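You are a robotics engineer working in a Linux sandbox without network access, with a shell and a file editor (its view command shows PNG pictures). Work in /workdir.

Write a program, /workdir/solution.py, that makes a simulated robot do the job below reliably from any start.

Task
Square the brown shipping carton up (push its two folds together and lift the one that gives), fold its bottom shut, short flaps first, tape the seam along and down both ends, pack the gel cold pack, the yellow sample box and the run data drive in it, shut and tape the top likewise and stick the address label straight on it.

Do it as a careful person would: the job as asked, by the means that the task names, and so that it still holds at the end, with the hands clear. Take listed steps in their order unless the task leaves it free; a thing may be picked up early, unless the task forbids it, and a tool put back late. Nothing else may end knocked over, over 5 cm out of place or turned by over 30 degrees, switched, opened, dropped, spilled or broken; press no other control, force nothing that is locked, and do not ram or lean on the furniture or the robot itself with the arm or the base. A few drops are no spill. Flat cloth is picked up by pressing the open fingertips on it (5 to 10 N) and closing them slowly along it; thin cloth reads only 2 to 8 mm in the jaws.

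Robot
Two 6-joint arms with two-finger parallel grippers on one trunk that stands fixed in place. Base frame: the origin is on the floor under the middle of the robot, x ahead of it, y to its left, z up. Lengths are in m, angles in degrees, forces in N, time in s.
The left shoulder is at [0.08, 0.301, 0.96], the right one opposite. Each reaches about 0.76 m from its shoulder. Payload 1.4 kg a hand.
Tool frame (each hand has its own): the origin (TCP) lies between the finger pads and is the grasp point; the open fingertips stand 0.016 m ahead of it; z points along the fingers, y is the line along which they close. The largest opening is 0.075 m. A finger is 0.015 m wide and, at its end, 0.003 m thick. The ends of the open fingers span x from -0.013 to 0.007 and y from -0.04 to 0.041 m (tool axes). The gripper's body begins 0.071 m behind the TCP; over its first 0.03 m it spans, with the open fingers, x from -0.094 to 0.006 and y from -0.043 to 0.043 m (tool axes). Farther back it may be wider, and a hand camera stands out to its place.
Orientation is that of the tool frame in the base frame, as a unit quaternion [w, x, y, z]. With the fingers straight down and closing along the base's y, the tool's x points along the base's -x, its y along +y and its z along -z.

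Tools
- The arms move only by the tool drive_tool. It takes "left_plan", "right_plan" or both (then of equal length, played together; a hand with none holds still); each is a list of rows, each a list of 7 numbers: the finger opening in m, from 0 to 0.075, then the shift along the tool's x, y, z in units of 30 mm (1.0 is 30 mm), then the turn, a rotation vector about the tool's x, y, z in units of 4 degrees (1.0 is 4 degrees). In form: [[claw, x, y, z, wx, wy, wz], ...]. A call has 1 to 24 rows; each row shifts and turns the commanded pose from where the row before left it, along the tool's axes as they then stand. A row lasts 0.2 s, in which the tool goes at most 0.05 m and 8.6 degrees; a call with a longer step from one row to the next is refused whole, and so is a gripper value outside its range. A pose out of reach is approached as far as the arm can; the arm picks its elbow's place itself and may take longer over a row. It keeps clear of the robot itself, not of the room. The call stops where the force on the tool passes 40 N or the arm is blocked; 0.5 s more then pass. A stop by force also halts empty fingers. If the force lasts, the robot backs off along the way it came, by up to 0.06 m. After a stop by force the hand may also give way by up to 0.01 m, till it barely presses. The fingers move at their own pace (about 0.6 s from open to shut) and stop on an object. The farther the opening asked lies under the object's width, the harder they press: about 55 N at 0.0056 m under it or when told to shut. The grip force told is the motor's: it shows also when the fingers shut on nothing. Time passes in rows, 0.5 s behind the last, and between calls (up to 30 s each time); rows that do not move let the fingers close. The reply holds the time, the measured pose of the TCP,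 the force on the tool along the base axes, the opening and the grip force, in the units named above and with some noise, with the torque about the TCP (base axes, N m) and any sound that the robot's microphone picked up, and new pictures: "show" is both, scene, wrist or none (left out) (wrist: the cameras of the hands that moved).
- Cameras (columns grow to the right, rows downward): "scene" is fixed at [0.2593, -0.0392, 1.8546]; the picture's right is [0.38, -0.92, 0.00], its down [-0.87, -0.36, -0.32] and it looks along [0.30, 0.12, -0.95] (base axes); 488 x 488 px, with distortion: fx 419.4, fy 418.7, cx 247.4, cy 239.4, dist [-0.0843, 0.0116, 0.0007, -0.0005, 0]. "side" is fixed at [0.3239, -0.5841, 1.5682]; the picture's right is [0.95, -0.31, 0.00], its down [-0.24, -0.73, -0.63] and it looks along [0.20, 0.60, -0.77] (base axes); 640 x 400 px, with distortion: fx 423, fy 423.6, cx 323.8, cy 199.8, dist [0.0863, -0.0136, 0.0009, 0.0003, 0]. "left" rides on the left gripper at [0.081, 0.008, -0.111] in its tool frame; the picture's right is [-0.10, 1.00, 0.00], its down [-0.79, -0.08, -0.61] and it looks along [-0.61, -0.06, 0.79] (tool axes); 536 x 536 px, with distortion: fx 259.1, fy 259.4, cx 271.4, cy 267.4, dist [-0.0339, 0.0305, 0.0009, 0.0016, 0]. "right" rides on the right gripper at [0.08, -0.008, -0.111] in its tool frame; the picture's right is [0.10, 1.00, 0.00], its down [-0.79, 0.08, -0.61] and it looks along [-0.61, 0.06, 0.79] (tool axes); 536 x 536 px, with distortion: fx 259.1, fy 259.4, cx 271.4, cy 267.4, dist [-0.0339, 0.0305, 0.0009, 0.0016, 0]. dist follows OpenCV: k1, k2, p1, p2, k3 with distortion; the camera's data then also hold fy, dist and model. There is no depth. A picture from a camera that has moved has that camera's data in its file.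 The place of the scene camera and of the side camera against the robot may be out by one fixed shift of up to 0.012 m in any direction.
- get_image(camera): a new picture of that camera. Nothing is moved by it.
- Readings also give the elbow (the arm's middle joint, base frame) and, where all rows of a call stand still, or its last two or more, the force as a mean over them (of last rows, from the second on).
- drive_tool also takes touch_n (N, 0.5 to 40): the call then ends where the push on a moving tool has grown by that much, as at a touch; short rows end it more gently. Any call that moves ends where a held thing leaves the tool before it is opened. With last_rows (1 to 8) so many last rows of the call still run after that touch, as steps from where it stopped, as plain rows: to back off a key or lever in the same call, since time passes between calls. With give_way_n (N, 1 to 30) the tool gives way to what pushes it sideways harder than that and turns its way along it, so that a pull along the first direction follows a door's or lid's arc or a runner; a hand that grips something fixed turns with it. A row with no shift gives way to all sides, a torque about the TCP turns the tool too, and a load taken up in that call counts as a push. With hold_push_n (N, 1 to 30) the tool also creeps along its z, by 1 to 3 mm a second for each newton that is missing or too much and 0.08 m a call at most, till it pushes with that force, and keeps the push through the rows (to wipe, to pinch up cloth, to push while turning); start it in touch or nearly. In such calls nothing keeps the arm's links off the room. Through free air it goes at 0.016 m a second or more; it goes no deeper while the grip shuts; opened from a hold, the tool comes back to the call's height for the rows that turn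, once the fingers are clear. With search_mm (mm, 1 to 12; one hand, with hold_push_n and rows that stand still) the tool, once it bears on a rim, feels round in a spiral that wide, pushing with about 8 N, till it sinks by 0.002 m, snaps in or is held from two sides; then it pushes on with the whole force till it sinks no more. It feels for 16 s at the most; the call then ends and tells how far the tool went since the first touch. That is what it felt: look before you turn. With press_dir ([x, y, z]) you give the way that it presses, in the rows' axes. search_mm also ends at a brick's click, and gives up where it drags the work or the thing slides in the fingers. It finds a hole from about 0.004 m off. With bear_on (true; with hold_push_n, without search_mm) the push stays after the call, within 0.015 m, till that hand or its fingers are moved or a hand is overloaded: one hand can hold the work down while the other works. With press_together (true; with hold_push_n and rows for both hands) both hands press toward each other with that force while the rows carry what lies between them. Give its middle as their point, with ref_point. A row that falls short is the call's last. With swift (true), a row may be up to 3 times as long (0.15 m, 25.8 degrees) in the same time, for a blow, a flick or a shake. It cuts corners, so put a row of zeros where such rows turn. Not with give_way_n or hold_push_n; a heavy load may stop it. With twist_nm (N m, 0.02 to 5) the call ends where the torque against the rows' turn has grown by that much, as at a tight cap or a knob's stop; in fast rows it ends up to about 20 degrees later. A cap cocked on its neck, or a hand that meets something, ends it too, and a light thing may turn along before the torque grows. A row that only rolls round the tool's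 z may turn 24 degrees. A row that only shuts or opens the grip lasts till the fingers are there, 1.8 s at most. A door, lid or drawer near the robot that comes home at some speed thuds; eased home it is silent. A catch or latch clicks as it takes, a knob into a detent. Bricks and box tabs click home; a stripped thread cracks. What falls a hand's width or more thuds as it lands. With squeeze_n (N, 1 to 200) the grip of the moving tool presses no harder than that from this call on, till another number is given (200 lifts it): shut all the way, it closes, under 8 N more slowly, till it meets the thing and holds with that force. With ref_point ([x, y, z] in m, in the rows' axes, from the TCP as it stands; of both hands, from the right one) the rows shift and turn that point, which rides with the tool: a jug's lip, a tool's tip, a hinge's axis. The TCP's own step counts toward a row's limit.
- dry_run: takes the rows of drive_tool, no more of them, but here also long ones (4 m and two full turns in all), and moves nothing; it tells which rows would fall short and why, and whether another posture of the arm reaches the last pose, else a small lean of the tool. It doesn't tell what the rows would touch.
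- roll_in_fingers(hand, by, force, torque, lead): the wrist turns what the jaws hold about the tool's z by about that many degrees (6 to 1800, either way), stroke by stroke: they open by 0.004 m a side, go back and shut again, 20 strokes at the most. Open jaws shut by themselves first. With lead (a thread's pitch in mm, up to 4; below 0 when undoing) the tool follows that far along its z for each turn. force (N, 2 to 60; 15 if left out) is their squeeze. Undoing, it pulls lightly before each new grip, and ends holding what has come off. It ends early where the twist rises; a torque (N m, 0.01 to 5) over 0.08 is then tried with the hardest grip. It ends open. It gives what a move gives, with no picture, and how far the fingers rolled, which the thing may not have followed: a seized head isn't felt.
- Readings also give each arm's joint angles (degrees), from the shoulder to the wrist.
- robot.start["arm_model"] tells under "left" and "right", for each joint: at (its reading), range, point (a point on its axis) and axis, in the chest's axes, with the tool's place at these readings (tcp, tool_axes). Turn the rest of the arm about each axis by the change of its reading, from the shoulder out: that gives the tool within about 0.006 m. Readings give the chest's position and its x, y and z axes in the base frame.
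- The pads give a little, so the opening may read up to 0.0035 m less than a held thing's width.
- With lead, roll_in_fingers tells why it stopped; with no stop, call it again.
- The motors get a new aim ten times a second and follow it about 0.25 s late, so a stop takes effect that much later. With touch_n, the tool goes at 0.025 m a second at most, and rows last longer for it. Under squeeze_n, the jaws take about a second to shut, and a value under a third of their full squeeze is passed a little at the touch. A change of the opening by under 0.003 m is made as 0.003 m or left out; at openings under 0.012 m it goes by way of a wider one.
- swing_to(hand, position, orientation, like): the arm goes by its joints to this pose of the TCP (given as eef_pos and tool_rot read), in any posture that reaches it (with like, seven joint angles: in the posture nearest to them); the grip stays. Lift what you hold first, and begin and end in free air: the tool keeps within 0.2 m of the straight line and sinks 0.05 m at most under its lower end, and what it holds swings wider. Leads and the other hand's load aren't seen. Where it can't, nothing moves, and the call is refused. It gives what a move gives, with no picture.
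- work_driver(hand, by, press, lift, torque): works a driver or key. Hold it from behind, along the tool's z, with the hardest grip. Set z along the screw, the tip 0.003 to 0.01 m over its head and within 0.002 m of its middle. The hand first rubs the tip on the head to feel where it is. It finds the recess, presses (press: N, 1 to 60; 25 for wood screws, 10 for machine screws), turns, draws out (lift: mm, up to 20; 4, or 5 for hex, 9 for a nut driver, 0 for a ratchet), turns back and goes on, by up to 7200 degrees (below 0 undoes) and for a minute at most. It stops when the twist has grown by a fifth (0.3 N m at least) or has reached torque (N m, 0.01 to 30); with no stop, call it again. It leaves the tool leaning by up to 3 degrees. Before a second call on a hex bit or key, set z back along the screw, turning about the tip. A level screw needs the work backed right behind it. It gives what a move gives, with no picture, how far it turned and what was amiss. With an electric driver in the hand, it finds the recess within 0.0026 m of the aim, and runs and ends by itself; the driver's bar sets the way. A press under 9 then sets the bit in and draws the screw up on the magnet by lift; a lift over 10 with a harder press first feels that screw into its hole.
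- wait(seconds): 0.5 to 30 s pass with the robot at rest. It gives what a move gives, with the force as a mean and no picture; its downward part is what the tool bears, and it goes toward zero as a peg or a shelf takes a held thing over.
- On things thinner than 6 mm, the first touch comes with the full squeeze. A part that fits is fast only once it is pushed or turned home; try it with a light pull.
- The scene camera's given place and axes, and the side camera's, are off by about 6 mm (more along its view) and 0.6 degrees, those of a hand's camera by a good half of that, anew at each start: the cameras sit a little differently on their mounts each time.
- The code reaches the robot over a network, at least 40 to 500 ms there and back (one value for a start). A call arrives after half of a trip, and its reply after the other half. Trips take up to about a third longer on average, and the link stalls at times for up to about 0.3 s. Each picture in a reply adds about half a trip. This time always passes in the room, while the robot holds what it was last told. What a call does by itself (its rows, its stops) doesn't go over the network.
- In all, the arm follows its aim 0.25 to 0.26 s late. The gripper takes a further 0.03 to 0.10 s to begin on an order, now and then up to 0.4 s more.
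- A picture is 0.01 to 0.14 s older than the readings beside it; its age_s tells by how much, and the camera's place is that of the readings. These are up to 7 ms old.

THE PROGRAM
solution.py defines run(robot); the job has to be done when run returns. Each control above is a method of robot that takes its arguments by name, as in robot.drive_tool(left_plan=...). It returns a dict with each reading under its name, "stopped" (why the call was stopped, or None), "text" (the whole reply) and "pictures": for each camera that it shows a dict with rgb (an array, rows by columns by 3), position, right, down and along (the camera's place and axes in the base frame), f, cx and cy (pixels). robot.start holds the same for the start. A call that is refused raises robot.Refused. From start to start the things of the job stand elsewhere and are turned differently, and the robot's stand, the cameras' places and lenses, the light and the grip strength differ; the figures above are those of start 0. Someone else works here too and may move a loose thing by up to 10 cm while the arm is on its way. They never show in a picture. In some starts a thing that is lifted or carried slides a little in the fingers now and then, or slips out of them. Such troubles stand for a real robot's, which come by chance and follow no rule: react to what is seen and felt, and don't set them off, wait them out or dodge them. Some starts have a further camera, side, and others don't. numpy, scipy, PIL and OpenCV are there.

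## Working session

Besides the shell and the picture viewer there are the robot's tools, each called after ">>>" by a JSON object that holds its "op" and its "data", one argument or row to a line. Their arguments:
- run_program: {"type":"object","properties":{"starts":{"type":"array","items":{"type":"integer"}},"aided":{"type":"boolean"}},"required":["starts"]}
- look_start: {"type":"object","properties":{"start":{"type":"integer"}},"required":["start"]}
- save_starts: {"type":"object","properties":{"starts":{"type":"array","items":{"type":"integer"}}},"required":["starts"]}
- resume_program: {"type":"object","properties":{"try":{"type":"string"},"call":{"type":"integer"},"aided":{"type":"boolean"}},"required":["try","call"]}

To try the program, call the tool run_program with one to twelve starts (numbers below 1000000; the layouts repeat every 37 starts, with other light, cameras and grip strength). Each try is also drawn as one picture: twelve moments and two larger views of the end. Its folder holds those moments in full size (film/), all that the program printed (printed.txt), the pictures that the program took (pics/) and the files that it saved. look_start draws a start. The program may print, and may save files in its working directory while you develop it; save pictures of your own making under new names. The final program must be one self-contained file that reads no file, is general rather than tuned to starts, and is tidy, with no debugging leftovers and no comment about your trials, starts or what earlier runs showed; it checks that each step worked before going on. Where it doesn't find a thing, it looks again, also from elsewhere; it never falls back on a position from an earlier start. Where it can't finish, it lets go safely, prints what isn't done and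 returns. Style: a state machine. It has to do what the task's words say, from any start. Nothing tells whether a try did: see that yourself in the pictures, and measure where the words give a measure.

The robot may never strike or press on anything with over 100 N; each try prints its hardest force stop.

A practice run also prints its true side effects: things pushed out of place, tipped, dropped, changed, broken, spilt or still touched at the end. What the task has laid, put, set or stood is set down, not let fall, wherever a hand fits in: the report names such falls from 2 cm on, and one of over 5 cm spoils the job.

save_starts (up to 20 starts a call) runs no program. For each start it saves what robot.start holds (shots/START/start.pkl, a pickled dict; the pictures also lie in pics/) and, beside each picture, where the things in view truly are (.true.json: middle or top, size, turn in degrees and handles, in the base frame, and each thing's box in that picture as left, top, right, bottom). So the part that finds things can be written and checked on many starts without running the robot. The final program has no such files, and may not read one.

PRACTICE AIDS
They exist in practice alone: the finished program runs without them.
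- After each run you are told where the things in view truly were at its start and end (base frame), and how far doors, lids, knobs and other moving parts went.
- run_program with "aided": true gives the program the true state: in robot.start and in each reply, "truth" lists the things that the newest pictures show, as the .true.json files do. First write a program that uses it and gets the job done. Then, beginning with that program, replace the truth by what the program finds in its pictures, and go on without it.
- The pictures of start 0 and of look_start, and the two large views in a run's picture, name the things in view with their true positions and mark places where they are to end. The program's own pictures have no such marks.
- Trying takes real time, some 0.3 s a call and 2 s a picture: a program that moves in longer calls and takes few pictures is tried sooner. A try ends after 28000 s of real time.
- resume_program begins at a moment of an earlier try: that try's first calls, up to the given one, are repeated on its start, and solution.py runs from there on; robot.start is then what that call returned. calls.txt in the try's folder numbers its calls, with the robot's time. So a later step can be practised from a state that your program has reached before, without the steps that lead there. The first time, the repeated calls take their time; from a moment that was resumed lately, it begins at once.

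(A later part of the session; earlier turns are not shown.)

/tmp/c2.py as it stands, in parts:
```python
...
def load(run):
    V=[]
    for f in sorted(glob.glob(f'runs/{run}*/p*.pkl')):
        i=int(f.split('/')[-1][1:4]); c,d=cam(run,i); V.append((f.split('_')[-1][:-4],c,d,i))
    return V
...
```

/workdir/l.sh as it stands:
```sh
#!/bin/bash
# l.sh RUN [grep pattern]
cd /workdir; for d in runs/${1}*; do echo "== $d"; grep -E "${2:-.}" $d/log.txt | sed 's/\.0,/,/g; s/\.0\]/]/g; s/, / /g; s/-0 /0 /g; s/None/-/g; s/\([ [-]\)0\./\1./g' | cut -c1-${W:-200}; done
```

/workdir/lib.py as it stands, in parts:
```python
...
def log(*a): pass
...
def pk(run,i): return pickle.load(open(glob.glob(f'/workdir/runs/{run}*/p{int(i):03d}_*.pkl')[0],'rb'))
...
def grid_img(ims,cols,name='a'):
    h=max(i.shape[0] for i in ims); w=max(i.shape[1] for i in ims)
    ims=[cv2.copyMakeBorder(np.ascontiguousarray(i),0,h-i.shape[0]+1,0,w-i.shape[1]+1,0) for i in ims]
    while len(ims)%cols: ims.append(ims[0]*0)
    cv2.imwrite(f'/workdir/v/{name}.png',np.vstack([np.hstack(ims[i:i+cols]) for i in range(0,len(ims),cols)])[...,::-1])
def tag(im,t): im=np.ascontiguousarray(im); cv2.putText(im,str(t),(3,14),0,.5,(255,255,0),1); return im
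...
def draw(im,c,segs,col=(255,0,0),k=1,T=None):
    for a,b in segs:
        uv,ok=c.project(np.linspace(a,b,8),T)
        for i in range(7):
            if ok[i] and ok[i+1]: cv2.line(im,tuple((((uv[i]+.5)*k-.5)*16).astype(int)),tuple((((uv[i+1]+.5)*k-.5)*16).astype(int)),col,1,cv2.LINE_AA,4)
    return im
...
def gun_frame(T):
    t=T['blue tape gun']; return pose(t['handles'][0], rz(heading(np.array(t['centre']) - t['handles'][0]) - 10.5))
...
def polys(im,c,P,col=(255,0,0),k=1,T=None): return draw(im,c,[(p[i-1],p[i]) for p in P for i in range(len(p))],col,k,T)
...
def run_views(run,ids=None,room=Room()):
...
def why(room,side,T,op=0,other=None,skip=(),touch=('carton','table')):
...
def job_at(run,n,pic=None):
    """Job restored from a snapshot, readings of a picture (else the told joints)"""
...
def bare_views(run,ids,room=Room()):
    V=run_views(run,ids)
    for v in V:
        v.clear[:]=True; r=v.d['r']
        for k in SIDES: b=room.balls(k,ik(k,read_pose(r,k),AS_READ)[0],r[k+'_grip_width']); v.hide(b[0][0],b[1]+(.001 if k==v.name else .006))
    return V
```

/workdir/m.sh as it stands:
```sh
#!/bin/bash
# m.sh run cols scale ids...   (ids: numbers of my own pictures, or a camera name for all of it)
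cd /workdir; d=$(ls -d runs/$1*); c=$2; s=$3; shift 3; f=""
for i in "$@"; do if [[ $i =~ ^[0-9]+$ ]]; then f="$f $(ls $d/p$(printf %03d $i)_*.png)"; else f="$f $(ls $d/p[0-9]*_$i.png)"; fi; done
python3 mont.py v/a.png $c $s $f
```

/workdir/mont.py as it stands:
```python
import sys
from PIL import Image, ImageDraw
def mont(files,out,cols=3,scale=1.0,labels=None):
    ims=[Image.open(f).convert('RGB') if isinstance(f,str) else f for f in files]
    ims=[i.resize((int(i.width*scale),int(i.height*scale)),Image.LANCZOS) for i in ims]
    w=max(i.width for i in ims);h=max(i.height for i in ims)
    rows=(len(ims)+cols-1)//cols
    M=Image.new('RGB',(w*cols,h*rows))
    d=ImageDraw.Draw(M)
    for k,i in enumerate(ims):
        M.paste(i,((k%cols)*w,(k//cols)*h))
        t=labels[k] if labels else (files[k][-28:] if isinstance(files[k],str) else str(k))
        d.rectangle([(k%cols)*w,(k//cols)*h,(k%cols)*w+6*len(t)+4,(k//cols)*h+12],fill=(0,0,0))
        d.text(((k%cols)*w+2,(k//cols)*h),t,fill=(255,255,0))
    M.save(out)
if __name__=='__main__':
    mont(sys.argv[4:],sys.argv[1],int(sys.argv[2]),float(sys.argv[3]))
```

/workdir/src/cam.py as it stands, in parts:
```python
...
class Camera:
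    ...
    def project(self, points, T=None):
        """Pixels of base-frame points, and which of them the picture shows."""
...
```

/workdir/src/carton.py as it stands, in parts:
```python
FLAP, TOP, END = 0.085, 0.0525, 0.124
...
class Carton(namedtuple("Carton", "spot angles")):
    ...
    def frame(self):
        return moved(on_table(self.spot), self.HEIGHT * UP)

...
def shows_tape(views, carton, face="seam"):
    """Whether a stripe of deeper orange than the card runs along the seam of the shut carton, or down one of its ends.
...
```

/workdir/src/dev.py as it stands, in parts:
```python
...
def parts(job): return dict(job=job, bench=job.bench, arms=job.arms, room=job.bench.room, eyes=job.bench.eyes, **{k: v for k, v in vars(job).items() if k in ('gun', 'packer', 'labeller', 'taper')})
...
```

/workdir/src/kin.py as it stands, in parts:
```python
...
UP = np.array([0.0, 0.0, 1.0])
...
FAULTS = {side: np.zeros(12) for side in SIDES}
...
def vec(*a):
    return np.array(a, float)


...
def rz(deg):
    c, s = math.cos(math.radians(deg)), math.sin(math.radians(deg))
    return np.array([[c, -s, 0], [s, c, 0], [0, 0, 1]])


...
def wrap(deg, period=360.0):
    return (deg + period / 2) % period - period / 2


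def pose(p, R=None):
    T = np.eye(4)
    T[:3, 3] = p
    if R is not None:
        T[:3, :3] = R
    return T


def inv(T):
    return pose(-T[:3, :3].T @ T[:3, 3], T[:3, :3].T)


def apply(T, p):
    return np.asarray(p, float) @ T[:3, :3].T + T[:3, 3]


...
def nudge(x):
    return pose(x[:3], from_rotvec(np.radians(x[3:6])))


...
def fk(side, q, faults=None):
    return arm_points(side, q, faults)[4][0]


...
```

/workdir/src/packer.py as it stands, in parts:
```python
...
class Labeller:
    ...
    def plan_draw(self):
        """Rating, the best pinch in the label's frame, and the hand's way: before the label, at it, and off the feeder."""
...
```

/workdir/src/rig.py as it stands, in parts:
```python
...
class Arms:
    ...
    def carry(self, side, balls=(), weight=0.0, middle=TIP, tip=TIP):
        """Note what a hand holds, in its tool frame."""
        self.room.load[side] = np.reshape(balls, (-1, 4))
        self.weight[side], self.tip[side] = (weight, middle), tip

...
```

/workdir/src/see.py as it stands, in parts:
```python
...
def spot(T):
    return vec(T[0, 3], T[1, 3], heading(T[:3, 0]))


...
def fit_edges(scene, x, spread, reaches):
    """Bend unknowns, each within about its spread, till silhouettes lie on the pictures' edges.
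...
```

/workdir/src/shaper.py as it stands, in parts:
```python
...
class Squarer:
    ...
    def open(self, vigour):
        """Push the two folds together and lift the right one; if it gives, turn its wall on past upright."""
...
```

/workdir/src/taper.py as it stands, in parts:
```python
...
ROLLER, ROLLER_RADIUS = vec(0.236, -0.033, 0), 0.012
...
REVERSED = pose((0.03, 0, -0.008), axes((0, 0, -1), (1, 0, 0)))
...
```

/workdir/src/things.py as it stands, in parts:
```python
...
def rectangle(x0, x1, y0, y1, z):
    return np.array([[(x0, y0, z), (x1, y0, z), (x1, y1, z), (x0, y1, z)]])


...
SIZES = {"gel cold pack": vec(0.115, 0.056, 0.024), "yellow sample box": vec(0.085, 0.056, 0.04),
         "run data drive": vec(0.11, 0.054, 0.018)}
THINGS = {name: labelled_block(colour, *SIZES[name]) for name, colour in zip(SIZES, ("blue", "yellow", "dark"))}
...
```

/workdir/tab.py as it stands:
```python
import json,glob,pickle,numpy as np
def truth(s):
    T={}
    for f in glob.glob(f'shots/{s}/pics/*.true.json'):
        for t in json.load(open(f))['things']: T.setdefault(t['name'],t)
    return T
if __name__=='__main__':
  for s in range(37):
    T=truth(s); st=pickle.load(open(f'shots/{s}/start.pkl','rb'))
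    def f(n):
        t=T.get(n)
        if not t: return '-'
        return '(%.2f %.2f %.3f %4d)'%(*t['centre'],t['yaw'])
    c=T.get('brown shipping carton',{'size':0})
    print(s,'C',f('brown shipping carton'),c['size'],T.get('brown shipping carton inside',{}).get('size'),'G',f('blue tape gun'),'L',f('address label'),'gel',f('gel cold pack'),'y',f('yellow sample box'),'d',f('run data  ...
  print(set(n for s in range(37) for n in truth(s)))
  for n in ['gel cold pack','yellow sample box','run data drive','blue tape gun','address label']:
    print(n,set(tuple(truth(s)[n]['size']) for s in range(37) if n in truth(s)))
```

```bash
cd /workdir && cat > /tmp/a.py <<'E'
from lib import *
for run in ('080_start88','080_start74','080_start83'):
    last=None
    for f in sorted(glob.glob(f'runs/{run}/p[0-9]*.pkl')):
        d=pickle.load(open(f,'rb')); T=d['T']
        if last is None: print([k for k in T if 'flap' not in k and 'wall' not in k])
        o=[]
        for k in T:
            if 'feeder' in k or 'tool' in k: o+= [np.round(T[k].get('centre',T[k].get('top'))[:2],3).tolist(), T[k].get('yaw')]
        if o!=last: print(run[-2:],f[-16:], d['state'], d['n'], o, np.round(spot(gun_frame(T)),3) if 'blue tape gun' in T else None)
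        last=o
E
./p /tmp/a.py; ./m.sh 080_start88 3 1 244 245 251
```

```text
['brown shipping carton', 'gel cold pack', 'inside', 'yellow sample box', 'run data drive', 'address label', 'blue tape gun', 'outgoing goods board', 'packing tool board', 'label feeder']
88 88/p001_left.pkl survey 3 [[0.451, -0.247], -83.0, [0.432, -0.325], -83.0] [ 0.346 -0.215 17.679]
88 88/p231_side.pkl take_label 680 [[0.452, -0.248], -82.0, [0.433, -0.327], -83.0] [  0.496  -0.164 -54.645]
88 88/p232_side.pkl take_label 684 [[0.449, -0.247], -83.0, [0.391, -0.283], -88.0] [  0.494  -0.163 -55.5  ]
['brown shipping carton', 'gel cold pack', 'inside', 'yellow sample box', 'run data drive', 'address label', 'blue tape gun']
74 74/p001_left.pkl survey 3 [] [ 0.516 -0.229  8.506]
74 4/p011_right.pkl survey 24 [[0.615, -0.277], -91.0] [ 0.516 -0.229  8.506]
74 4/p017_scene.pkl survey 37 [[0.615, -0.277], -91.0, [0.585, -0.351], -91.0] [ 0.516 -0.229  8.506]
74 4/p108_right.pkl take_gun 272 [[0.615, -0.278], -91.0, [0.584, -0.353], -91.0] [  0.555  -0.184 -39.496]
['brown shipping carton', 'gel cold pack', 'inside', 'yellow sample box', 'run data drive', 'address label', 'outgoing goods board', 'blue tape gun']
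83 83/p001_left.pkl survey 2 [] [ 0.293 -0.405  6.026]
83 3/p003_scene.pkl survey 5 [[0.356, -0.53], -94.0, [0.39, -0.458], -94.0] [ 0.293 -0.405  6.026]
83 83/p249_side.pkl take_label 742 [[0.359, -0.544], -92.0, [0.391, -0.468], -92.0] [   0.503   -0.482 -107.174]
```

View /workdir/v/a.png

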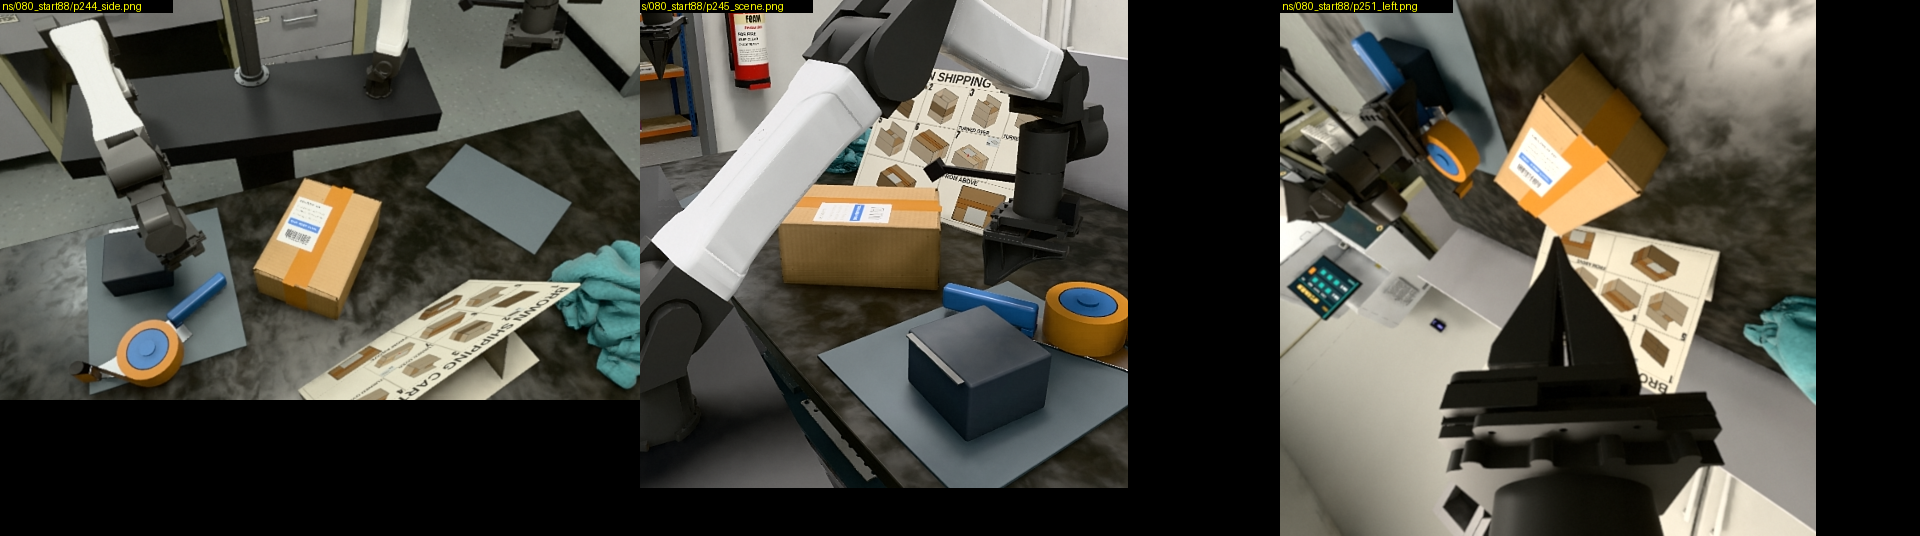

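```bash
cd /workdir && cat > /tmp/a.py <<'E'
from lib import *
for run in sorted(glob.glob('runs/07[4-9]*')+glob.glob('runs/080*')):
    last={}
    for f in sorted(glob.glob(f'{run}/p[0-9]*.pkl')):
        d=pickle.load(open(f,'rb')); T=d['T']
        for k in ('label feeder','packing tool board','outgoing goods board','carton leaflet','gel cold pack','yellow sample box','run data drive'):
            if k in T:
                c=np.array(T[k].get('centre',T[k].get('top')))
                if k in last and 0.008<np.linalg.norm((c-last[k][0])[:2])<0.15 and abs(c[2]-last[k][0][2])<0.004 and (k not in SIZES or c[1]>0.22): print(run[5:],k,last[k][1],d['n'],d['state'],((c-last[k][0])*1000).round(), T[k].get('yaw')-last[k][2])
                if d['fresh'][k]>=d['n']-1: last[k]=c,d['n'],T[k].get('yaw')
E
./p /tmp/a.py; grep -h 'label out' runs/07*/log.txt runs/080*/log.txt | tail -12
```

```text
077_start43 outgoing goods board 487 498 recover [ 2. -9.  0.] 0.0
077_start43 run data drive 487 498 recover [ -6. -54.   0.] -2.0
077_start43 outgoing goods board 487 499 recover [ 2. -9.  0.] 0.0
077_start43 outgoing goods board 487 500 recover [ 2. -9.  0.] 0.0
077_start43 outgoing goods board 487 501 recover [ 2. -9.  0.] 0.0
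077_start43 outgoing goods board 487 504 pack [ 2. -9.  0.] 0.0
080_start82 yellow sample box 380 390 recover [-18. -50.   0.] 1.0
080_start83 label feeder 734 742 take_label [  3. -14.   0.] 2.0
080_start83 packing tool board 734 742 take_label [  1. -10.   0.] 2.0
080_start85 run data drive 400 402 pack [ 70. -16.   0.] -2.0
080_start85 run data drive 402 403 pack [16. -4.  0.] 0.0
080_start85 gel cold pack 468 476 pack [-89.  -3.   0.] 0.0
080_start88 label feeder 680 684 take_label [-42.  44.  -1.] -5.0
label out p281 [5.0, 4.0, 85.0] yaw 6 tilt 12 tcp [-54.0, 27.0, 99.0] 0.0 [-2.0, 3.0, 1.0] 0
label out p283 [4.0, 6.0, 110.0] yaw 5 tilt 33 tcp [-53.0, 26.0, 131.0] 0.0 [-2.0, 4.0, 1.0] 0
label out p285 [-1.0, 10.0, 155.0] yaw 4 tilt 52 tcp [-54.0, 25.0, 182.0] 0.0 [-2.0, 5.0, 2.0] 0
label out p222 [-5.0, 10.0, 151.0] yaw 4 tilt 52 tcp [-55.0, 25.0, 181.0] 0.0 [-2.0, 5.0, 2.0] 0
label out p226 [-4.0, 6.0, 151.0] yaw 2 tilt 52 tcp [-55.0, 26.0, 180.0] 0.0 [-1.0, 2.0, 1.0] 0
label out p250 [8.0, -9.0, 166.0] yaw 10 tilt 46 tcp [-51.0, 17.0, 189.0] 0.0 [-2.0, 13.0, 0.0] 0
label out p232 [-2.0, -0.0, 154.0] yaw 2 tilt 51 tcp [-54.0, 22.0, 183.0] 0.0 [-2.0, 6.0, 3.0] 0
```

```bash
cd /workdir && cat > /tmp/a.py <<'E'
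from lib import *
import sys
ims=[]
for run in ('080_start106','080_start79','080_start94'):
    for f in sorted(glob.glob(f'runs/{run}/s*_park_gun.pk')):
        n0=int(f.split('/')[-1][1:5]); nxt=min(int(g.split('/')[-1][1:5]) for g in glob.glob(f'runs/{run}/s0*.pk') if int(g.split('/')[-1][1:5])>n0)
        box=job_at(run,nxt).bench.carton
        ids=[int(g.split('/')[-1][1:4]) for g in sorted(glob.glob(f'runs/{run}/p[0-9]*.pkl')) if n0<pickle.load(open(g,'rb'))['n']<=nxt]
        for v in run_views(run,ids):
            if shows_tape([v],box,'right end') is not None:
                uv,_=v.project(apply(box.frame,vec(0,-END,0.02))); u,w=uv.astype(int); r=int(0.1*v.K[0,0]/np.linalg.norm(v.T[:3,3]-apply(box.frame,vec(0,-END,0.02))))
                k=150/r; im=cv2.resize(v.rgb,None,fx=k,fy=k,interpolation=cv2.INTER_CUBIC)
                for dx in(-.012,.012): draw(im,v,[(apply(box.frame,vec(dx,-END,TOP-.05)),apply(box.frame,vec(dx,-END,TOP-.06)))],k=k)
                im=cv2.getRectSubPix(im,(300,300),(u*k,w*k)); ims.append(tag(im,f'{run[9:]} p{v.i} {shows_tape.last}'))
grid_img(ims,4)
E
./p /tmp/a.py
```

```text
(no output)
```

View /workdir/v/a.png

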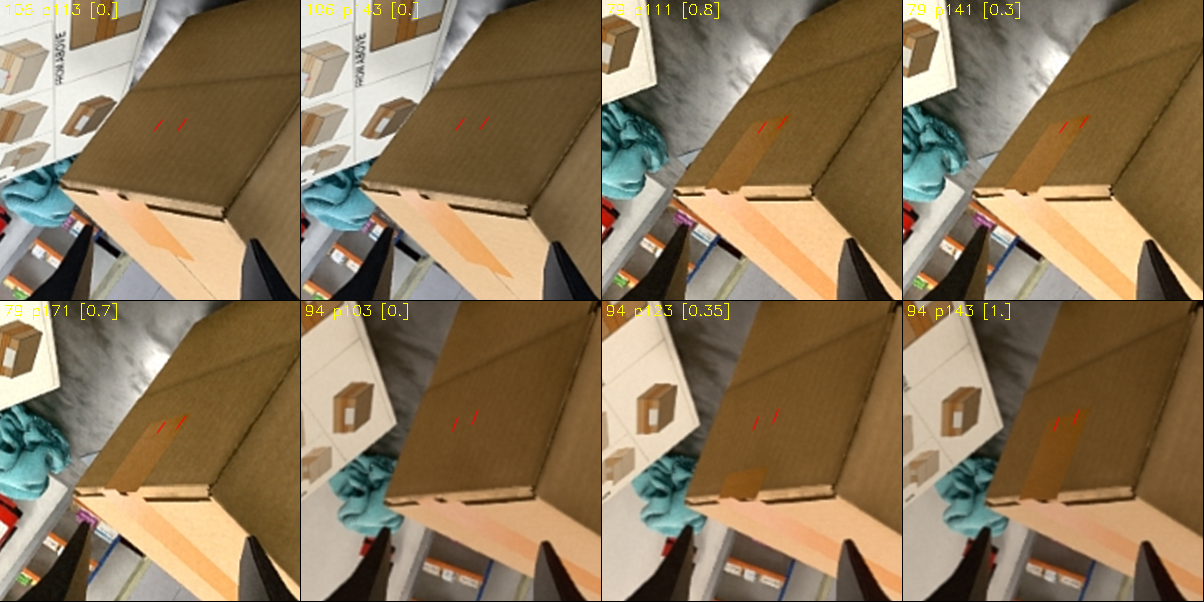

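```bash
cd /workdir && cat > /tmp/a.py <<'E'
from lib import *
for run in sorted(glob.glob('runs/080*')):
    L=[l for l in open(run+'/log.txt') if l.startswith('rips')]; k=0
    P=[pickle.load(open(g,'rb')) for g in sorted(glob.glob(f'{run}/p[0-9]*_right.pkl'))]
    for f in sorted(glob.glob(f'{run}/s*_tape.pk')):
        n0=int(f.split('/')[-1][1:5]); nxt=min(int(g.split('/')[-1][1:5]) for g in glob.glob(f'{run}/s0*.pk') if int(g.split('/')[-1][1:5])>n0)
        job=job_at(run[5:]+'/',n0) if 0 else job_at(run[5:],n0); box=job.bench.carton; o=[]
        D=[d for d in P if n0<d['n']<=nxt][2:]
        if len(D)<4: continue
        for d in D:
            T=d['T']; i=T['inside']; B=pose(vec(*i['top'][:2],box.frame[2,3]),rz(box.spot[2]+wrap(i['yaw']+90-box.spot[2],180)))
            h,c=(apply(inv(B),p) for p in (T['blue tape gun']['handles'][0],T['blue tape gun']['centre']))
            FAULTS.update(d['faults']); Th=fk('right',np.delete(d['r']['right_joint angles'],2)); G=Th@job.bench.held['right'][1]
            m=apply(inv(box.frame)@G,ROLLER); hm=apply(inv(box.frame)@G,(0,0,0))
            o.append('%3d(%2d,h%2d)'%(1000*(h[0]+(c[0]-h[0])*0.236/np.linalg.norm(c-h)),m[0]*1000,(h[0]-hm[0])*1000))
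        print(run[14:],*o,'boxerr',(apply(inv(B),box.frame[:3,3])[:2]*1000).round(),L[k][5:].replace("'",'')[:38],L[k][-28:-1].replace('.0','')); k+=1
E
./p /tmp/a.py
```

```text
106 -16(-14,h 0) -18(-18,h 0) -14(-13,h 2) -11(-18,h10) boxerr [ 1. -5.] {right end: 0, seam: 2, left end: 3} |  -3 [-7, 0] [60, 0]
106 -13(-7,h-2) -16(-10,h-2) -11(-7,h-1) -10(-12,h 6) boxerr [-1. -4.] {right end: 0, seam: 6, left end: 3} |  -4 [-7, 0] [60, 0]
38 -13(-1,h 1)  -8( 9,h-6)  -6(12,h-7)  -7( 9,h-2) boxerr [-3. -4.] {right end: 2, seam: 9, left end: 1} | -5 [-30, 0] [60, 0]
40   0( 0,h-2)  -7(-3,h-1)  -1(-1,h 2)  -3(-2,h-1) boxerr [ 4. -4.] {right end: 2, seam: 9, left end: 3} | -8 [-30, 0] [60, 0]
40  89(-1,h109)  65(-5,h87)  42(-2,h62) -66(-4,h-175) boxerr [-17. -80.] {right end: 3, seam: 9, left end: 3} | -6 [-18, 0] [54, 6]
79 -17( 1,h-2)  -1(18,h-3)   0(21,h-1)   1(18,h 2) boxerr [ 1. -6.] {right end: 2, seam: 9, left end: 3} |  -9 [-7, 0] [60, 0]
79 -10( 0,h 5)  -6( 6,h 5)  -3( 8,h 6)  -3( 6,h 9) boxerr [ 4. -3.] {right end: 2, seam: 10, left end: 2}  -11 [-7, 0] [60, 0]
79 -18( 0,h 1)  -6(14,h 1)   0(18,h 1)  -1(14,h 9) boxerr [ 3. -1.] {right end: 2, seam: 9, left end: 2} | -14 [-7, 0] [60, 0]
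82  -2( 0,h 0)  -2( 0,h-2)   0( 4,h-1)   5( 0,h 0) boxerr [ 0. -2.] {right end: 2, seam: 9, left end: 3} | -7 [-30, 0] [54, 6]
82  91( 2,h117)  76( 0,h104)  59( 4,h85) -14( 0,h-95) boxerr [  15. -108.] {right end: 3, seam: 9, left end: 3} | -7 [-30, 0] [54, 6]
83  -6(-3,h-3)  -4(-1,h-4)  -1( 0,h-3)  -5(-3,h 0) boxerr [ 1. -4.] {right end: 3, seam: 9, left end: 3} | -4 [-30, 0] [60, 0]
83  -8(-6,h-2)  -9(-5,h-1)  -5(-2,h-2)   0(-7,h-4) boxerr [-0. -3.] {right end: 3, seam: 10, left end: 2}  5 [-30, 0] [54, 12]
85   0(-1,h-3)  -9(-7,h-6)  -7(-7,h-4)  -3(-10,h 6) boxerr [ 4. -3.] {right end: 2, seam: 9, left end: 3} | -9 [-30, 0] [60, 0]
88  17( 0,h-3)  -7(-24,h-3)  -7(-22,h-4)  -8(-24,h-5) boxerr [-1. -4.] {right end: 2, seam: 8, left end: 3} |  -3 [-7, 0] [54, 0]
88  -1( 1,h 0)  -4(-1,h-2)  -3( 0,h-2)  -1(-3,h-3) boxerr [-0. -5.] {right end: 3, seam: 8, left end: 3} |  -3 [-7, 0] [54, 6]
94  -3(-1,h 1) -12(-9,h-1)  -6(-5,h 0)  -5(-4,h 1) boxerr [ 1. -5.] {right end: 0, seam: 8, left end: 3} | -6 [-30, 0] [60, 0]
94   0(-2,h 2)  -9(-8,h 0)  -8(-7,h 0) -11(-11,h 0) boxerr [ 1. -1.] {right end: 1, seam: 10, left end: 1}  -9 [-30, 0] [60, 0]
94  -4(-2,h 0)  -6(-4,h-2)  -8(-3,h-2)   0(-5,h 0) boxerr [1. 1.] {right end: 2, seam: 9, left end: 2} | 10 [-30, 0] [60, 0]
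96   1( 1,h 0)  -7(-6,h 0)  -6(-5,h 0)  -2(-16,h-1) boxerr [-3. -5.] {right end: 2, seam: 8, left end: 2} | -4 [-7, 0] [54, 12]
```

```bash
cd /workdir && cat > /tmp/a.py <<'E'
from lib import *
ims=[]
for run,n0,ids in (('080_start106',263,(100,106)),('080_start83',None,None),('080_start88',None,None)):
    if n0 is None:
        n0=int(sorted(glob.glob(f'runs/{run}/s*_tape.pk'))[0].split('/')[-1][1:5]); ids=[int(g.split('/')[-1][1:4]) for g in sorted(glob.glob(f'runs/{run}/p[0-9]*_right.pkl')) if pickle.load(open(g,'rb'))['n']>n0]; ids=[ids[0],ids[3]]
    for v in bare_views(run,ids):
        T=fk('right',v.joints); hub=apply(inv(REVERSED),THINGS['tape gun'].parts[0][1]-0.034*UP)
        x,dd,share=fit_edges(lambda x:[(v,v.T,'blue',apply(T@nudge(x),hub))],np.zeros(6),(0.008,0.001,0.002,0.5,6,0.5),(60,40,25,12,6,4,3))
        im=v.rgb.copy(); polys(im,v,apply(T,hub)); polys(im,v,apply(T@nudge(x),hub),(0,255,0)); polys(im,v,apply(T@inv(REVERSED),rectangle(-0.059,0.069,-0.01,0.01,0.0165)))
        t=v.d['T']['blue tape gun']
        print(run,v.i,v.name,(x[:3]*1000).round(1),x[3:].round(1),'doubt',dd[[0,4]],'mount',v.d['mount']['right'],'true h,c in tool',(apply(inv(T),t['handles'][0])*1000).round(),(apply(inv(T),t['centre'])*1000).round())
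        ims.append(tag(im[:330],run[9:]+' p%d'%v.i))
grid_img(ims[::2]+ims[1::2],3)
E
./p /tmp/a.py
```

```text
080_start106 100 right [-3.5 -0.8  0.3] [-0.1 -3.6 -0.4] doubt [0.001 1.82 ] mount [-0.005  0.001  0.005 -0.358  0.034 -0.003] true h,c in tool [-32.   3.  -1.] [ 62. -15.  -1.]
080_start106 106 right [-3.4 -0.8  0.3] [-0.1 -3.5 -0.4] doubt [0.001 1.816] mount [-0.005  0.001  0.005 -0.358  0.034 -0.003] true h,c in tool [-27.  -2.  -6.] [ 65. -19.  -6.]
080_start83 108 right [-0.3  0.1  0.1] [ 0.  -0.6  0. ] doubt [0.001 1.436] mount [ 0.003 -0.    -0.     0.077  0.226  0.155] true h,c in tool [-31.   2.  -7.] [ 62. -15.  -7.]
080_start83 114 right [-0.4 -0.6 -0. ] [-0.1 -0.6 -0.3] doubt [0.001 1.438] mount [ 0.003 -0.    -0.     0.077  0.226  0.155] true h,c in tool [-29.   2. -11.] [ 64. -16. -11.]
080_start88 90 right [-0.4  0.5  0.2] [ 0.  -2.3  0.2] doubt [0.002 2.135] mount [ 0.001  0.001  0.005 -0.082  0.292 -0.076] true h,c in tool [-32.   3.  -6.] [ 62. -14.  -5.]
080_start88 96 right [-0.5 -0.4  0.5] [-0.1 -6.2 -0.2] doubt [0.001 1.935] mount [ 0.001  0.001  0.005 -0.082  0.292 -0.076] true h,c in tool [-24.  -3. -12.] [ 69. -20.  -4.]
```

View /workdir/v/a.png

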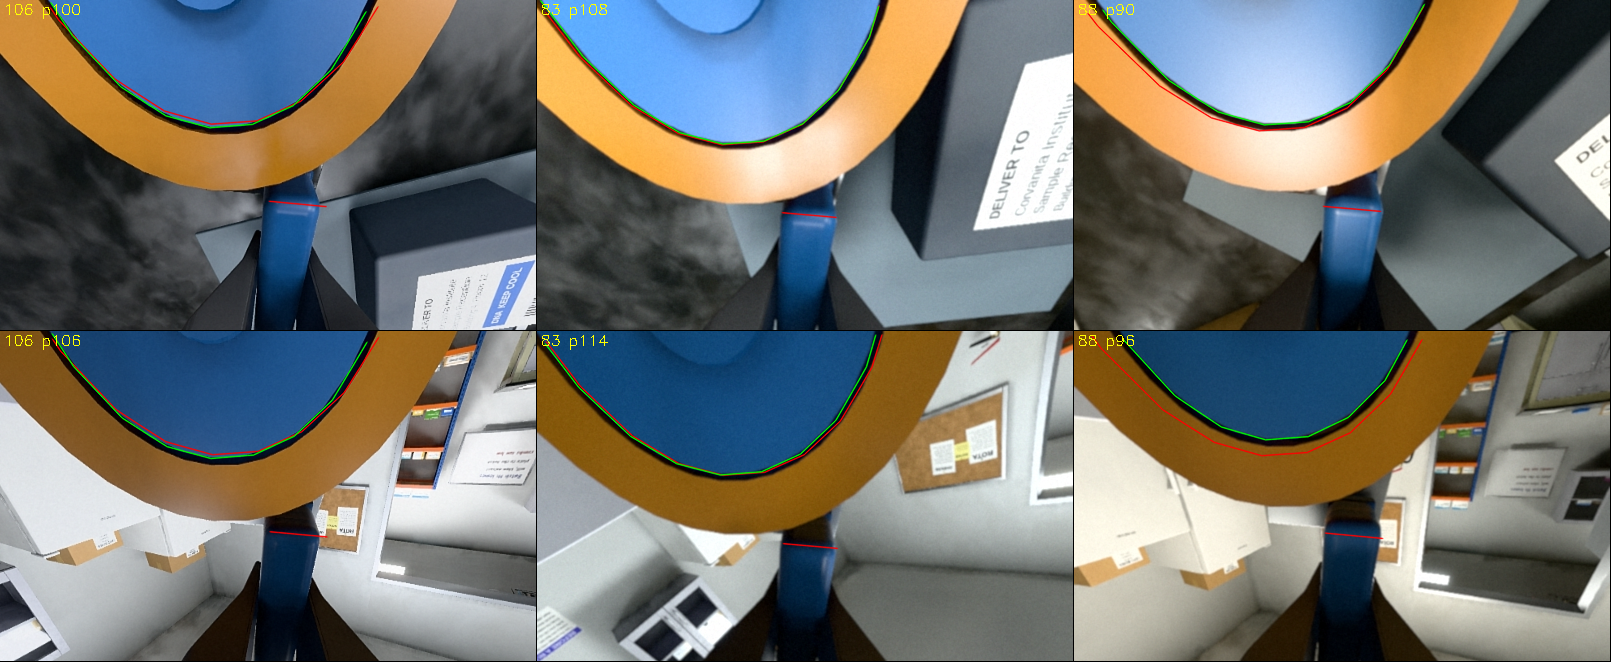

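```bash
cd /workdir && W=175 ./l.sh 080_start85 | sed -n '/STATE pack/,$p' | grep -vE 'glance|rating move|^ +[~F]|tilt 90 wall 88 b.*t \[-?[0-2] ' | sed 's/ in \[.*\] tilt 90 wall 88 b \[[^]]*\]//' | head -64
```

```text
STATE pack #331 sim 556 real 1143 cpu 22
station [.41 .05 5] .775
find yellow sample box p121 [.534 .294 92.79] err [-1 3 -0] .65 .82 True
!! again the yellow sample box has been moved
STATE recover #359 sim 606 real 1220 cpu 25
STATE pack #365 sim 612 real 1233 cpu 25
station [.41 .03 10] .795
find yellow sample box p131 [.534 .294 93.505] err [-1 3 1] .71 .93 True
pick yellow sample box .991 [0 0 -1] width .056
rating pack the carton .303
item yellow p138 [-33 -5 -16] yaw 0 tilt 12 [.747 .804] tcp [-33 1 -1] [0 0 -3] 0 in [.408 .054 .748 5]
item yellow p139 [-35 -5 -25] yaw -1 tilt 0 [.747 .787] tcp [-19 7 197] [0 0 2] 0 in [.408 .054 .748 5]
STATE pack #395 sim 658 real 1330 cpu 29
station [.41 .03 10] .795
find run data drive p142 [.442 .29 -89.016] err [-1 0 2] .75 .35 True
!! again the run data drive has been moved
STATE recover #404 sim 671 real 1358 cpu 32
STATE pack #411 sim 681 real 1378 cpu 32
station [.41 .03 10] .795
!! find run data drive p152 [.473 .248 -92.224] err [-56 -22 1] .57 .18 False
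!! find run data drive p152 [.472 .247 -89.36] err [-57 -23 4] .55 .2 False
find run data drive p155 [.529 .273 87.341] err [0 3 0] .71 .68 True
pick run data drive 1.0 [0 0 -1] width .054
rating pack the carton .303
item run da p162 [37 -1 -28] yaw -1 tilt 13 [.747 .781] tcp [34 -1 -22] [0 0 -2] 0 in [.408 .054 .748 5]
item run da p163 [38 -1 -36] yaw 0 tilt 0 [.747 .765] tcp [15 1 198] [-1 0 1] 0 in [.408 .054 .748 5]
STATE pack #444 sim 733 real 1480 cpu 37
station [.41 .03 10] .795
find gel cold pack p166 [.627 .296 -83.105] err [0 5 -0] .74 .84 True
!! again the gel cold pack has been moved
STATE recover #453 sim 746 real 1503 cpu 40
STATE pack #459 sim 752 real 1513 cpu 40
station [.41 .03 10] .795
find gel cold pack p176 [.627 .296 -83.758] err [0 5 -1] .75 .85 True
rating take the gel cold pack 1.0
STATE pack #473 sim 779 real 1549 cpu 43
station [.41 .03 10] .795
find gel cold pack p182 [.537 .292 -82.434] err [-1 4 1] .82 .83 True
pick gel cold pack 1.0 [0 0 -1] width .056
rating pack the carton .28
item gel co p189 [39 4 -9] yaw 0 tilt 12 [.765 .8] tcp [37 10 1] [0 0 -2] 0 in [.408 .054 .748 5]
item gel co p190 [40 4 -15] yaw 0 tilt 0 [.765 .789] tcp [18 16 199] [-1 0 3] 0 in [.408 .054 .748 5]
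STATE short_flaps #504 sim 820 real 1625 cpu 47
station [.41 .05 5] .888
rating fold the flaps 2.083
reached [109.295 147.126]
SEE p198 Upright [.411 .04 3.805] [1 58 3 85] .87 sk 2 | t [68 75 0 0]
STATE short_flaps #546 sim 867 real 1728 cpu 48
station [.41 .04 5] 1.506
rating make room for a flap .548
item run da p202 [36 0 -36] yaw -1 tilt 0 [.747 .765] tcp [30 21 11] [0 0 -2] 10 in [.411 .042 .748 4]
item run da p203 [36 0 -36] yaw -1 tilt 0 [.747 .765] tcp [31 -2 13] [0 -2 -4] 12 in [.411 .042 .748 4]
item gel co p204 [40 -20 -15] yaw 0 tilt 0 [.765 .789] tcp [31 -2 13] [0 -2 -4] 0 in [.411 .042 .748 4]
in [.411 .042 .748 4] tilt 90 wall 88 b [90 90 90 90] t [68 73 0 0]
rating fold the flaps 1.948
reached [157.088 117.848]
SEE p212 Upright [.412 .036 3.403] [1 91 3 69] .84 sk 2 | t [93 75 0 0]
STATE long_flaps #582 sim 914 real 1809 cpu 49
station [.43 -.09 42] .829
SEE p220 Upright [.434 -.098 43.832] [2 92 1 69] .88 sk 3 | t [93 75 0 0]
rating fold the flaps 1.0
reached [19.083 6.139]
SEE p228 Upright [.436 -.093 42.318] [9 91 2 69] .87 sk 3 | t [92 75 8 2]
STATE short_flaps #632 sim 980 real 1948 cpu 53
```

```bash
cd /workdir && sed -n '1,112p' src/shaper.py; sed -n '/^class Folder/,$p' src/shaper.py
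```

```text
def stations(headings):
    return grid(np.arange(0.33, 0.57, 0.01), np.arange(-0.14, 0.27, 0.01), headings)


def needs(value, what):
    log('rating', what, value) #D
    if value < -0.3:
        raise GiveUp("the arms can't reach to " + what)


class Mover:
    """Moves the carton between two fingertips."""

    def __init__(self, bench):
        self.bench, self.arms = bench, bench.arms

    def plan(self, grips, goal, lift=0.0, land=0.0, carton=None):
        """Rating of a move to a spot by way of a lift, and each hand's pose with its push at a share of the way."""
        carton = carton or self.bench.carton

        def touch(side, share, height):
            (point, normal), way = grips[side], share * (goal - carton.spot)
            F = moved(carton._replace(spot=carton.spot + way).frame, height * UP)
            blocks = [(F @ pose(point - END * normal), (0.3, 2 * END, 0.3))] if land else carton.blocks(F)
            return Touch(apply(F, point), F[:3, :3] @ normal, blocks, rz(way[2]))

        R, value = attitudes(self.arms, both(lambda side: [touch(side, 0, 0).off(0.025), touch(side, 0, 0), touch(side, 0.5, lift),
                                                           touch(side, 1, land), touch(side, 1, land).off(0.025)]), cornered)
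        return value, lambda side, share, height, push=0.0, gap=0.0: touch(side, share, height).off(gap).pressed(R[side], push, 0.6 * (height > 0))

    def convey(self, grips, goal, push, lift=0.0, land=0.0):
        """With a height to land at, the carton is given time to swing round the fingertips. It is let slip the last
        millimetres: pressed on the table, it would slide between them under the full squeeze and go askew."""
        arms, (value, hand) = self.arms, self.plan(grips, goal, lift, land)
        needs(value, "move the carton")
        arms.claw = both(lambda side: 0.0)
        self.bench.approach(both(lambda side: hand(side, 0, 0, gap=0.03)[0]))
        arms.settle(both(lambda side: hand(side, 0, 0, gap=0.014)[0]))
        arms.move(both(lambda side: [hand(side, 0, 0), hand(side, 0, 0, push)]), 0.008)
        arms.move(both(lambda side: [hand(side, share, lift, push) for share in np.linspace(0, 1, 6)]), 0.009, 3)
        self.bench.peek('conveyed') #D
        if land:
            arms.hold(2.5)
        low = land + (0.012 if land else 0.3 * lift)
        arms.move(both(lambda side: hand(side, 1, low, push)), 0.008)
        self.bench.peek('landed') #D
        arms.move(both(lambda side: hand(side, 1, low, gap=0.004)), 0.004)
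        arms.move(both(lambda side: hand(side, 1, low, gap=0.03)), 0.008)

    def station(self, rating, headings, limits=None, skip=()):
        """The spot, free and not far off, at which the standing carton is rated best."""
        spots = stations(headings)
        free = self.bench.floor_room(spots, around(plate(0.185, 0.255, 0), 6), 0.035, skip) / 0.015
        spots, free = spots[free > min(0, free.max() - 0.5)], free[free > min(0, free.max() - 0.5)]
        costs = np.linalg.norm((spots - self.bench.carton.spot) / (1.5, 1.5, 400), axis=1)
        goal, value = best_spot(spots, free if limits is None else np.minimum(free, limits(spots)), costs, rating)
        log('station', goal, value) #D
        return goal, value

    def bring(self, rating, headings, limits=None, skip=()):
        """Move the standing carton to a station unless it is nearly as well placed already."""
        goal, best = self.station(rating, headings, limits, skip)
        for _ in range(4):
            carton = self.bench.carton
            if rating(carton.spot) > min(best, 0.8) - 0.3 and apply(inv(self.bench.brink), carton.polygons())[..., 0].min() > -0.05:
                return
            if carton.LEGS and max(carton.angles) < 45:
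                self.tip(goal)
            else:
                self.hop(goal)
            self.bench.see_carton()

    def hop(self, goal):
        """Take the standing carton by its short or its long walls as far toward a spot as the arms can follow."""
        carton, lift = self.bench.carton, 0.015 if self.bench.carton.LEGS else 0.0
        hops = [(both(lambda side: on_wall(walls[side], 0.015)), carton.spot + share * (goal - carton.spot), share)
                for walls in (SHORT, LONG) for share in (1, 0.8, 0.6, 0.4, 0.2)]
        grips, goal, _ = max(hops, key=lambda hop: 3 * min(self.plan(*hop[:2], lift)[0], 0.5) + hop[2])
        lag = 0 if lift else 0.004 / (np.linalg.norm((goal - carton.spot) * (1, 1, 0.0015)) + 0.001)
        self.convey(grips, goal + lag * (goal - carton.spot), 6.5, lift)
        self.bench.note_carton(carton._replace(spot=goal))

    def plan_tip(self, goal):
        """Rating and the left hand's poses for tipping the open tube on its far end by a long flap, to stand at a spot."""
        carton = self.bench.carton
        lying = isinstance(carton, Tube)
        here, there = (spot(on_table(x) @ pose((ahead, 0, 0))) for x, ahead in ((carton.spot, 0.1355 if lying else -0.088), (goal, -0.088)))
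        grips = np.array([pose((0, y, 0), aim(yaw, 90, 90)) for y in (0, -0.03, 0.03) for yaw in (-30, -20, -38, -10)])

        def hand(share, tilt, lift=0.0, bend=0.0, dip=0.0, gap=0.0):
            edge = on_table(here + share * (there - here)) @ pose(lift * UP, ry(tilt))
            return edge @ pose((-0.186, 0, 0.174), ry(-bend)) @ pose((-0.07 - gap, 0, 0), ry(dip)) @ grips

        tilt, dip, raised = (0, 12, 18) if lying else (90, -15, 70)
        stacks = [hand(0, tilt, dip=dip, gap=0.05), hand(0, tilt, dip=dip), hand(0, raised, 0.005), hand(0.5, raised / 2 + 25, 0.012),
                  hand(1, 50, 0.012), hand(1, 62), hand(1, 76, bend=6), hand(1, 90, bend=15), hand(1, 90, dip=-22, gap=0.04)]
        ratings = rate(self.bench.room, "left", stacks, 0.04, touch=(), skip=("carton",)) - np.arange(len(grips)) / 100
        return ratings.max(), [stack[ratings.argmax()] for stack in stacks]

    def tip(self, goal):
        """Till a flap is folded in, the walls would fold up under a squeeze; so the tube is moved by one flap."""
        arms, (value, path) = self.arms, self.plan_tip(goal)
        needs(value, "stand the carton up")
        self.bench.stand_aside("right")
        arms.claw["left"] = 0.045
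        self.bench.approach({"left": path[0]})
        arms.settle({"left": path[0]})
        arms.move({"left": path[1]}, 0.012)
        arms.grip("left", 0.0, squeeze_n=30)
        self.bench.peek('pinched %.4f' % arms.width('left')) #D
class Folder:
    """Folds two opposite flaps at once, so that the pushes on the carton cancel. Angles come as (left, right)."""

    def __init__(self, bench):
        self.bench, self.arms = bench, bench.arms

    @staticmethod
    def sprung(angle):
        """Where a flap comes to rest after it has been bent so far."""
        return np.maximum(0.72 * angle - 18, 0)

    @staticmethod
    def folded(box, walls, angles):
        bent = dict(zip(walls.values(), np.broadcast_to(angles, len(walls))))
        return box._replace(angles=[bent.get(k, angle) for k, angle in enumerate(box.angles)])

    def touch(self, box, walls, side, angle):
        radius = np.interp(angle, (0, 25, 60, 90), (0.066, 0.066, 0.06, 0.05) if walls is SHORT else (0.068, 0.073, 0.072, 0.062))
        turn = rot((box.frame @ hinge(walls[side]))[:3, 1], -0.4 * min(angle, 135))
        return self.folded(box, walls, angle).touch(*on_flap(walls[side], angle, radius), turn)

    def plan(self, box, walls):
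        angles, manner = ((0, 62, 100, 150), to_the_last) if walls is SHORT else ((0, 45, 90), anyhow)
        touches = both(lambda side: [self.touch(box, walls, side, angle) for angle in angles])
        R, value = attitudes(self.arms, both(lambda side: [touches[side][0].off(0.025), *touches[side]]), manner)

        def hands(angles, gap=0.0):
            return {side: self.touch(box, walls, side, angle).off(gap).pose(R[side]) for side, angle in zip(SIDES, angles)}

        return max(value, 3 * value if walls is SHORT else value), hands

    def lock(self, hands):
        """Bend the first two flaps in briskly: till they lie between the others, the tube creeps askew under the push."""
        box, angles = self.bench.carton, (8, 20, 32, 44)
        self.arms.move({side: [hands((0, 0))[side]] + [(hands((a, a))[side], -4 * self.touch(box, SHORT, side, a).normal) for a in angles]
                        for side in SIDES}, 0.03, 8)
        self.bench.peek('lock', False) #D
        return np.full(2, angles[-1] - 5.0)

    def bend(self, walls, hands, ends):
        """Bend flaps to their angles or till they resist, and let them spring back. Gives the angles reached."""
        arms, box = self.arms, self.bench.carton
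        starts = np.take(box.angles, list(walls.values()))
        arms.settle(hands(starts, 0.012))
        if box.LEGS and max(box.angles) < 20:
            starts = self.lock(hands)
        spans, reached, slid, slack = np.maximum(ends - starts, 1), starts, dict.fromkeys(walls, 0.0), 2
        for _ in range(6 + int(spans.max() / 7)):
            angles = starts + spans * min(1, np.min((reached + (11 if 10 < reached.min() < 50 else 14) - starts) / spans))
            flaps = {side: box.frame[:3, :3] @ hinge(walls[side])[:3, :3] @ ry(10 - angle) for side, angle in zip(walls, angles)}
            arms.push({side: moved(T, slid[side] * flaps[side][:, 2]) for side, T in hands(angles).items()},
                      {side: -R[:, 0] for side, R in flaps.items()}, 1, 16)
            misses = {side: v @ flaps[side] for side, v in arms.left_over(hands(angles)).items()}
            slid = {side: np.clip(slid[side] + 0.6 * v[2], -0.015, 0.025) for side, v in misses.items()}
            reached = angles + np.degrees([v[0] / 0.055 for v in misses.values()])
            self.bench.peek(reached.round(), False) #D
            slack += (angles > ends - 1).all()
            if (reached > ends - slack).all():
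                break
        arms.hold(1.5)
        self.bench.peek('folded') #D
        way = [hands(a, 0.005) for a in np.linspace(reached, self.sprung(reached), 4)] + [hands(self.sprung(reached), 0.035)]
        arms.move({side: [stage[side] for stage in way] for side in walls})
        self.bench.note_carton(self.folded(box, walls, self.sprung(reached)))
        log('reached', reached) #D
        return reached

    def fold(self, walls, ends):
        box = self.bench.carton
        value, hands = self.plan(box, walls)
        needs(value, "fold the flaps")
        self.arms.claw = both(lambda side: 0.0)
        self.bench.approach(hands(np.take(box.angles, list(walls.values())), 0.03))
        return self.bend(walls, hands, ends)
```

```bash
cd /workdir && W=175 ./l.sh 080_start83 | sed -n '/STATE take_label/,/STATE stick/p' | grep -v SEE; cat > /tmp/a.py <<'E'
from lib import *
run='080_start83'
n=int(sorted(glob.glob(f'runs/{run}/s*_lay_label.pk'))[0].split('/')[-1][1:5]); job=job_at(run,n); job.arms.carry('right')
v,p,path=job.labeller.plan_draw(); print(v,job.labeller.OPTIONS[[np.allclose(p,x) for x in job.labeller.PINCHES]])
for T in path: print(why(job.bench.room,'right',T,0.045,touch=('address label',)))
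for i in (249,250): print(pk(run,i)['r']['right_joint angles'],pk(run,i)['r']['right_wrist_force'])
E
./p /tmp/a.py; ./m.sh 080_start83 3 0.8 248 249 250
```

```text
STATE take_label #708 sim 970 real 2019 cpu 36
station [.41 .01 55] .767
rating move the carton .925
glance carton p238 .934 .938
find address label p245 [.33 -.53 -4.284] err [0 -1 -0] .64 .82 True
rating take the label .313
glance address label p248 .492 .503
label pinched p249 [22 -18 82] yaw 6 tilt 5 tcp [-42 16 88] .0 [-1 12 -1] 0
label out p250 [8 -9 166] yaw 10 tilt 46 tcp [-51 17 189] .0 [-2 13 0] 0
STATE lay_label #746 sim 1019 real 2107 cpu 38
rating stick the label on .774
glance carton p253 .901 .908
label seen [.013 -.007 3.961] .612 .633
label true p256 [-35 18 53] yaw 4 tilt 3 tcp [-70 -48 62] .0 [0 0 -0] 0
STATE lay_label #759 sim 1036 real 2145 cpu 38
rating stick the label on .653
glance carton p259 .872 .88
label seen [.001 .004 .586] .562 .617
label true p262 [-46 5 53] yaw 1 tilt 3 tcp [-85 -58 62] .0 [6 4 -3] 0
STATE stick_label #769 sim 1043 real 2164 cpu 39
0.313064307719469 [[-88.  68.]]
(array([ -1.,  34., 131.,  21., 159.,   2.]), 19, [(0.019, 'stand', 'cam'), (0.042, 'tool board 0', 'tip')])
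(array([ -9.,  32., 137.,  -2., 158., -19.]), 20, [(0.006, 'address label 0', 'fb'), (0.017, 'stand', 'cam')])
(array([ -9.,  27., 139.,   0., 158., -19.]), 20, [(0.013, 'address label 0', 'fb'), (0.014, 'stand', 'cam')])
(array([ -9.,  20., 138.,   8., 158., -19.]), 20, [(0.036, 'address label 0', 'fb'), (0.037, 'stand', 'cam')])
(array([ -9.,  10., 135.,  21., 158., -19.]), 20, [(0.063, 'own'), (0.082, 'address label 0', 'fb')])
[-10.4, 33.2, 0.0, 135.1, -5.3, 161.1, -18.6] [-0.5, 1.5, -0.6]
[-10.7, 10.7, 0.0, 133.6, 17.5, 159.8, -19.4] [-0.4, -1.1, -1.3]
```

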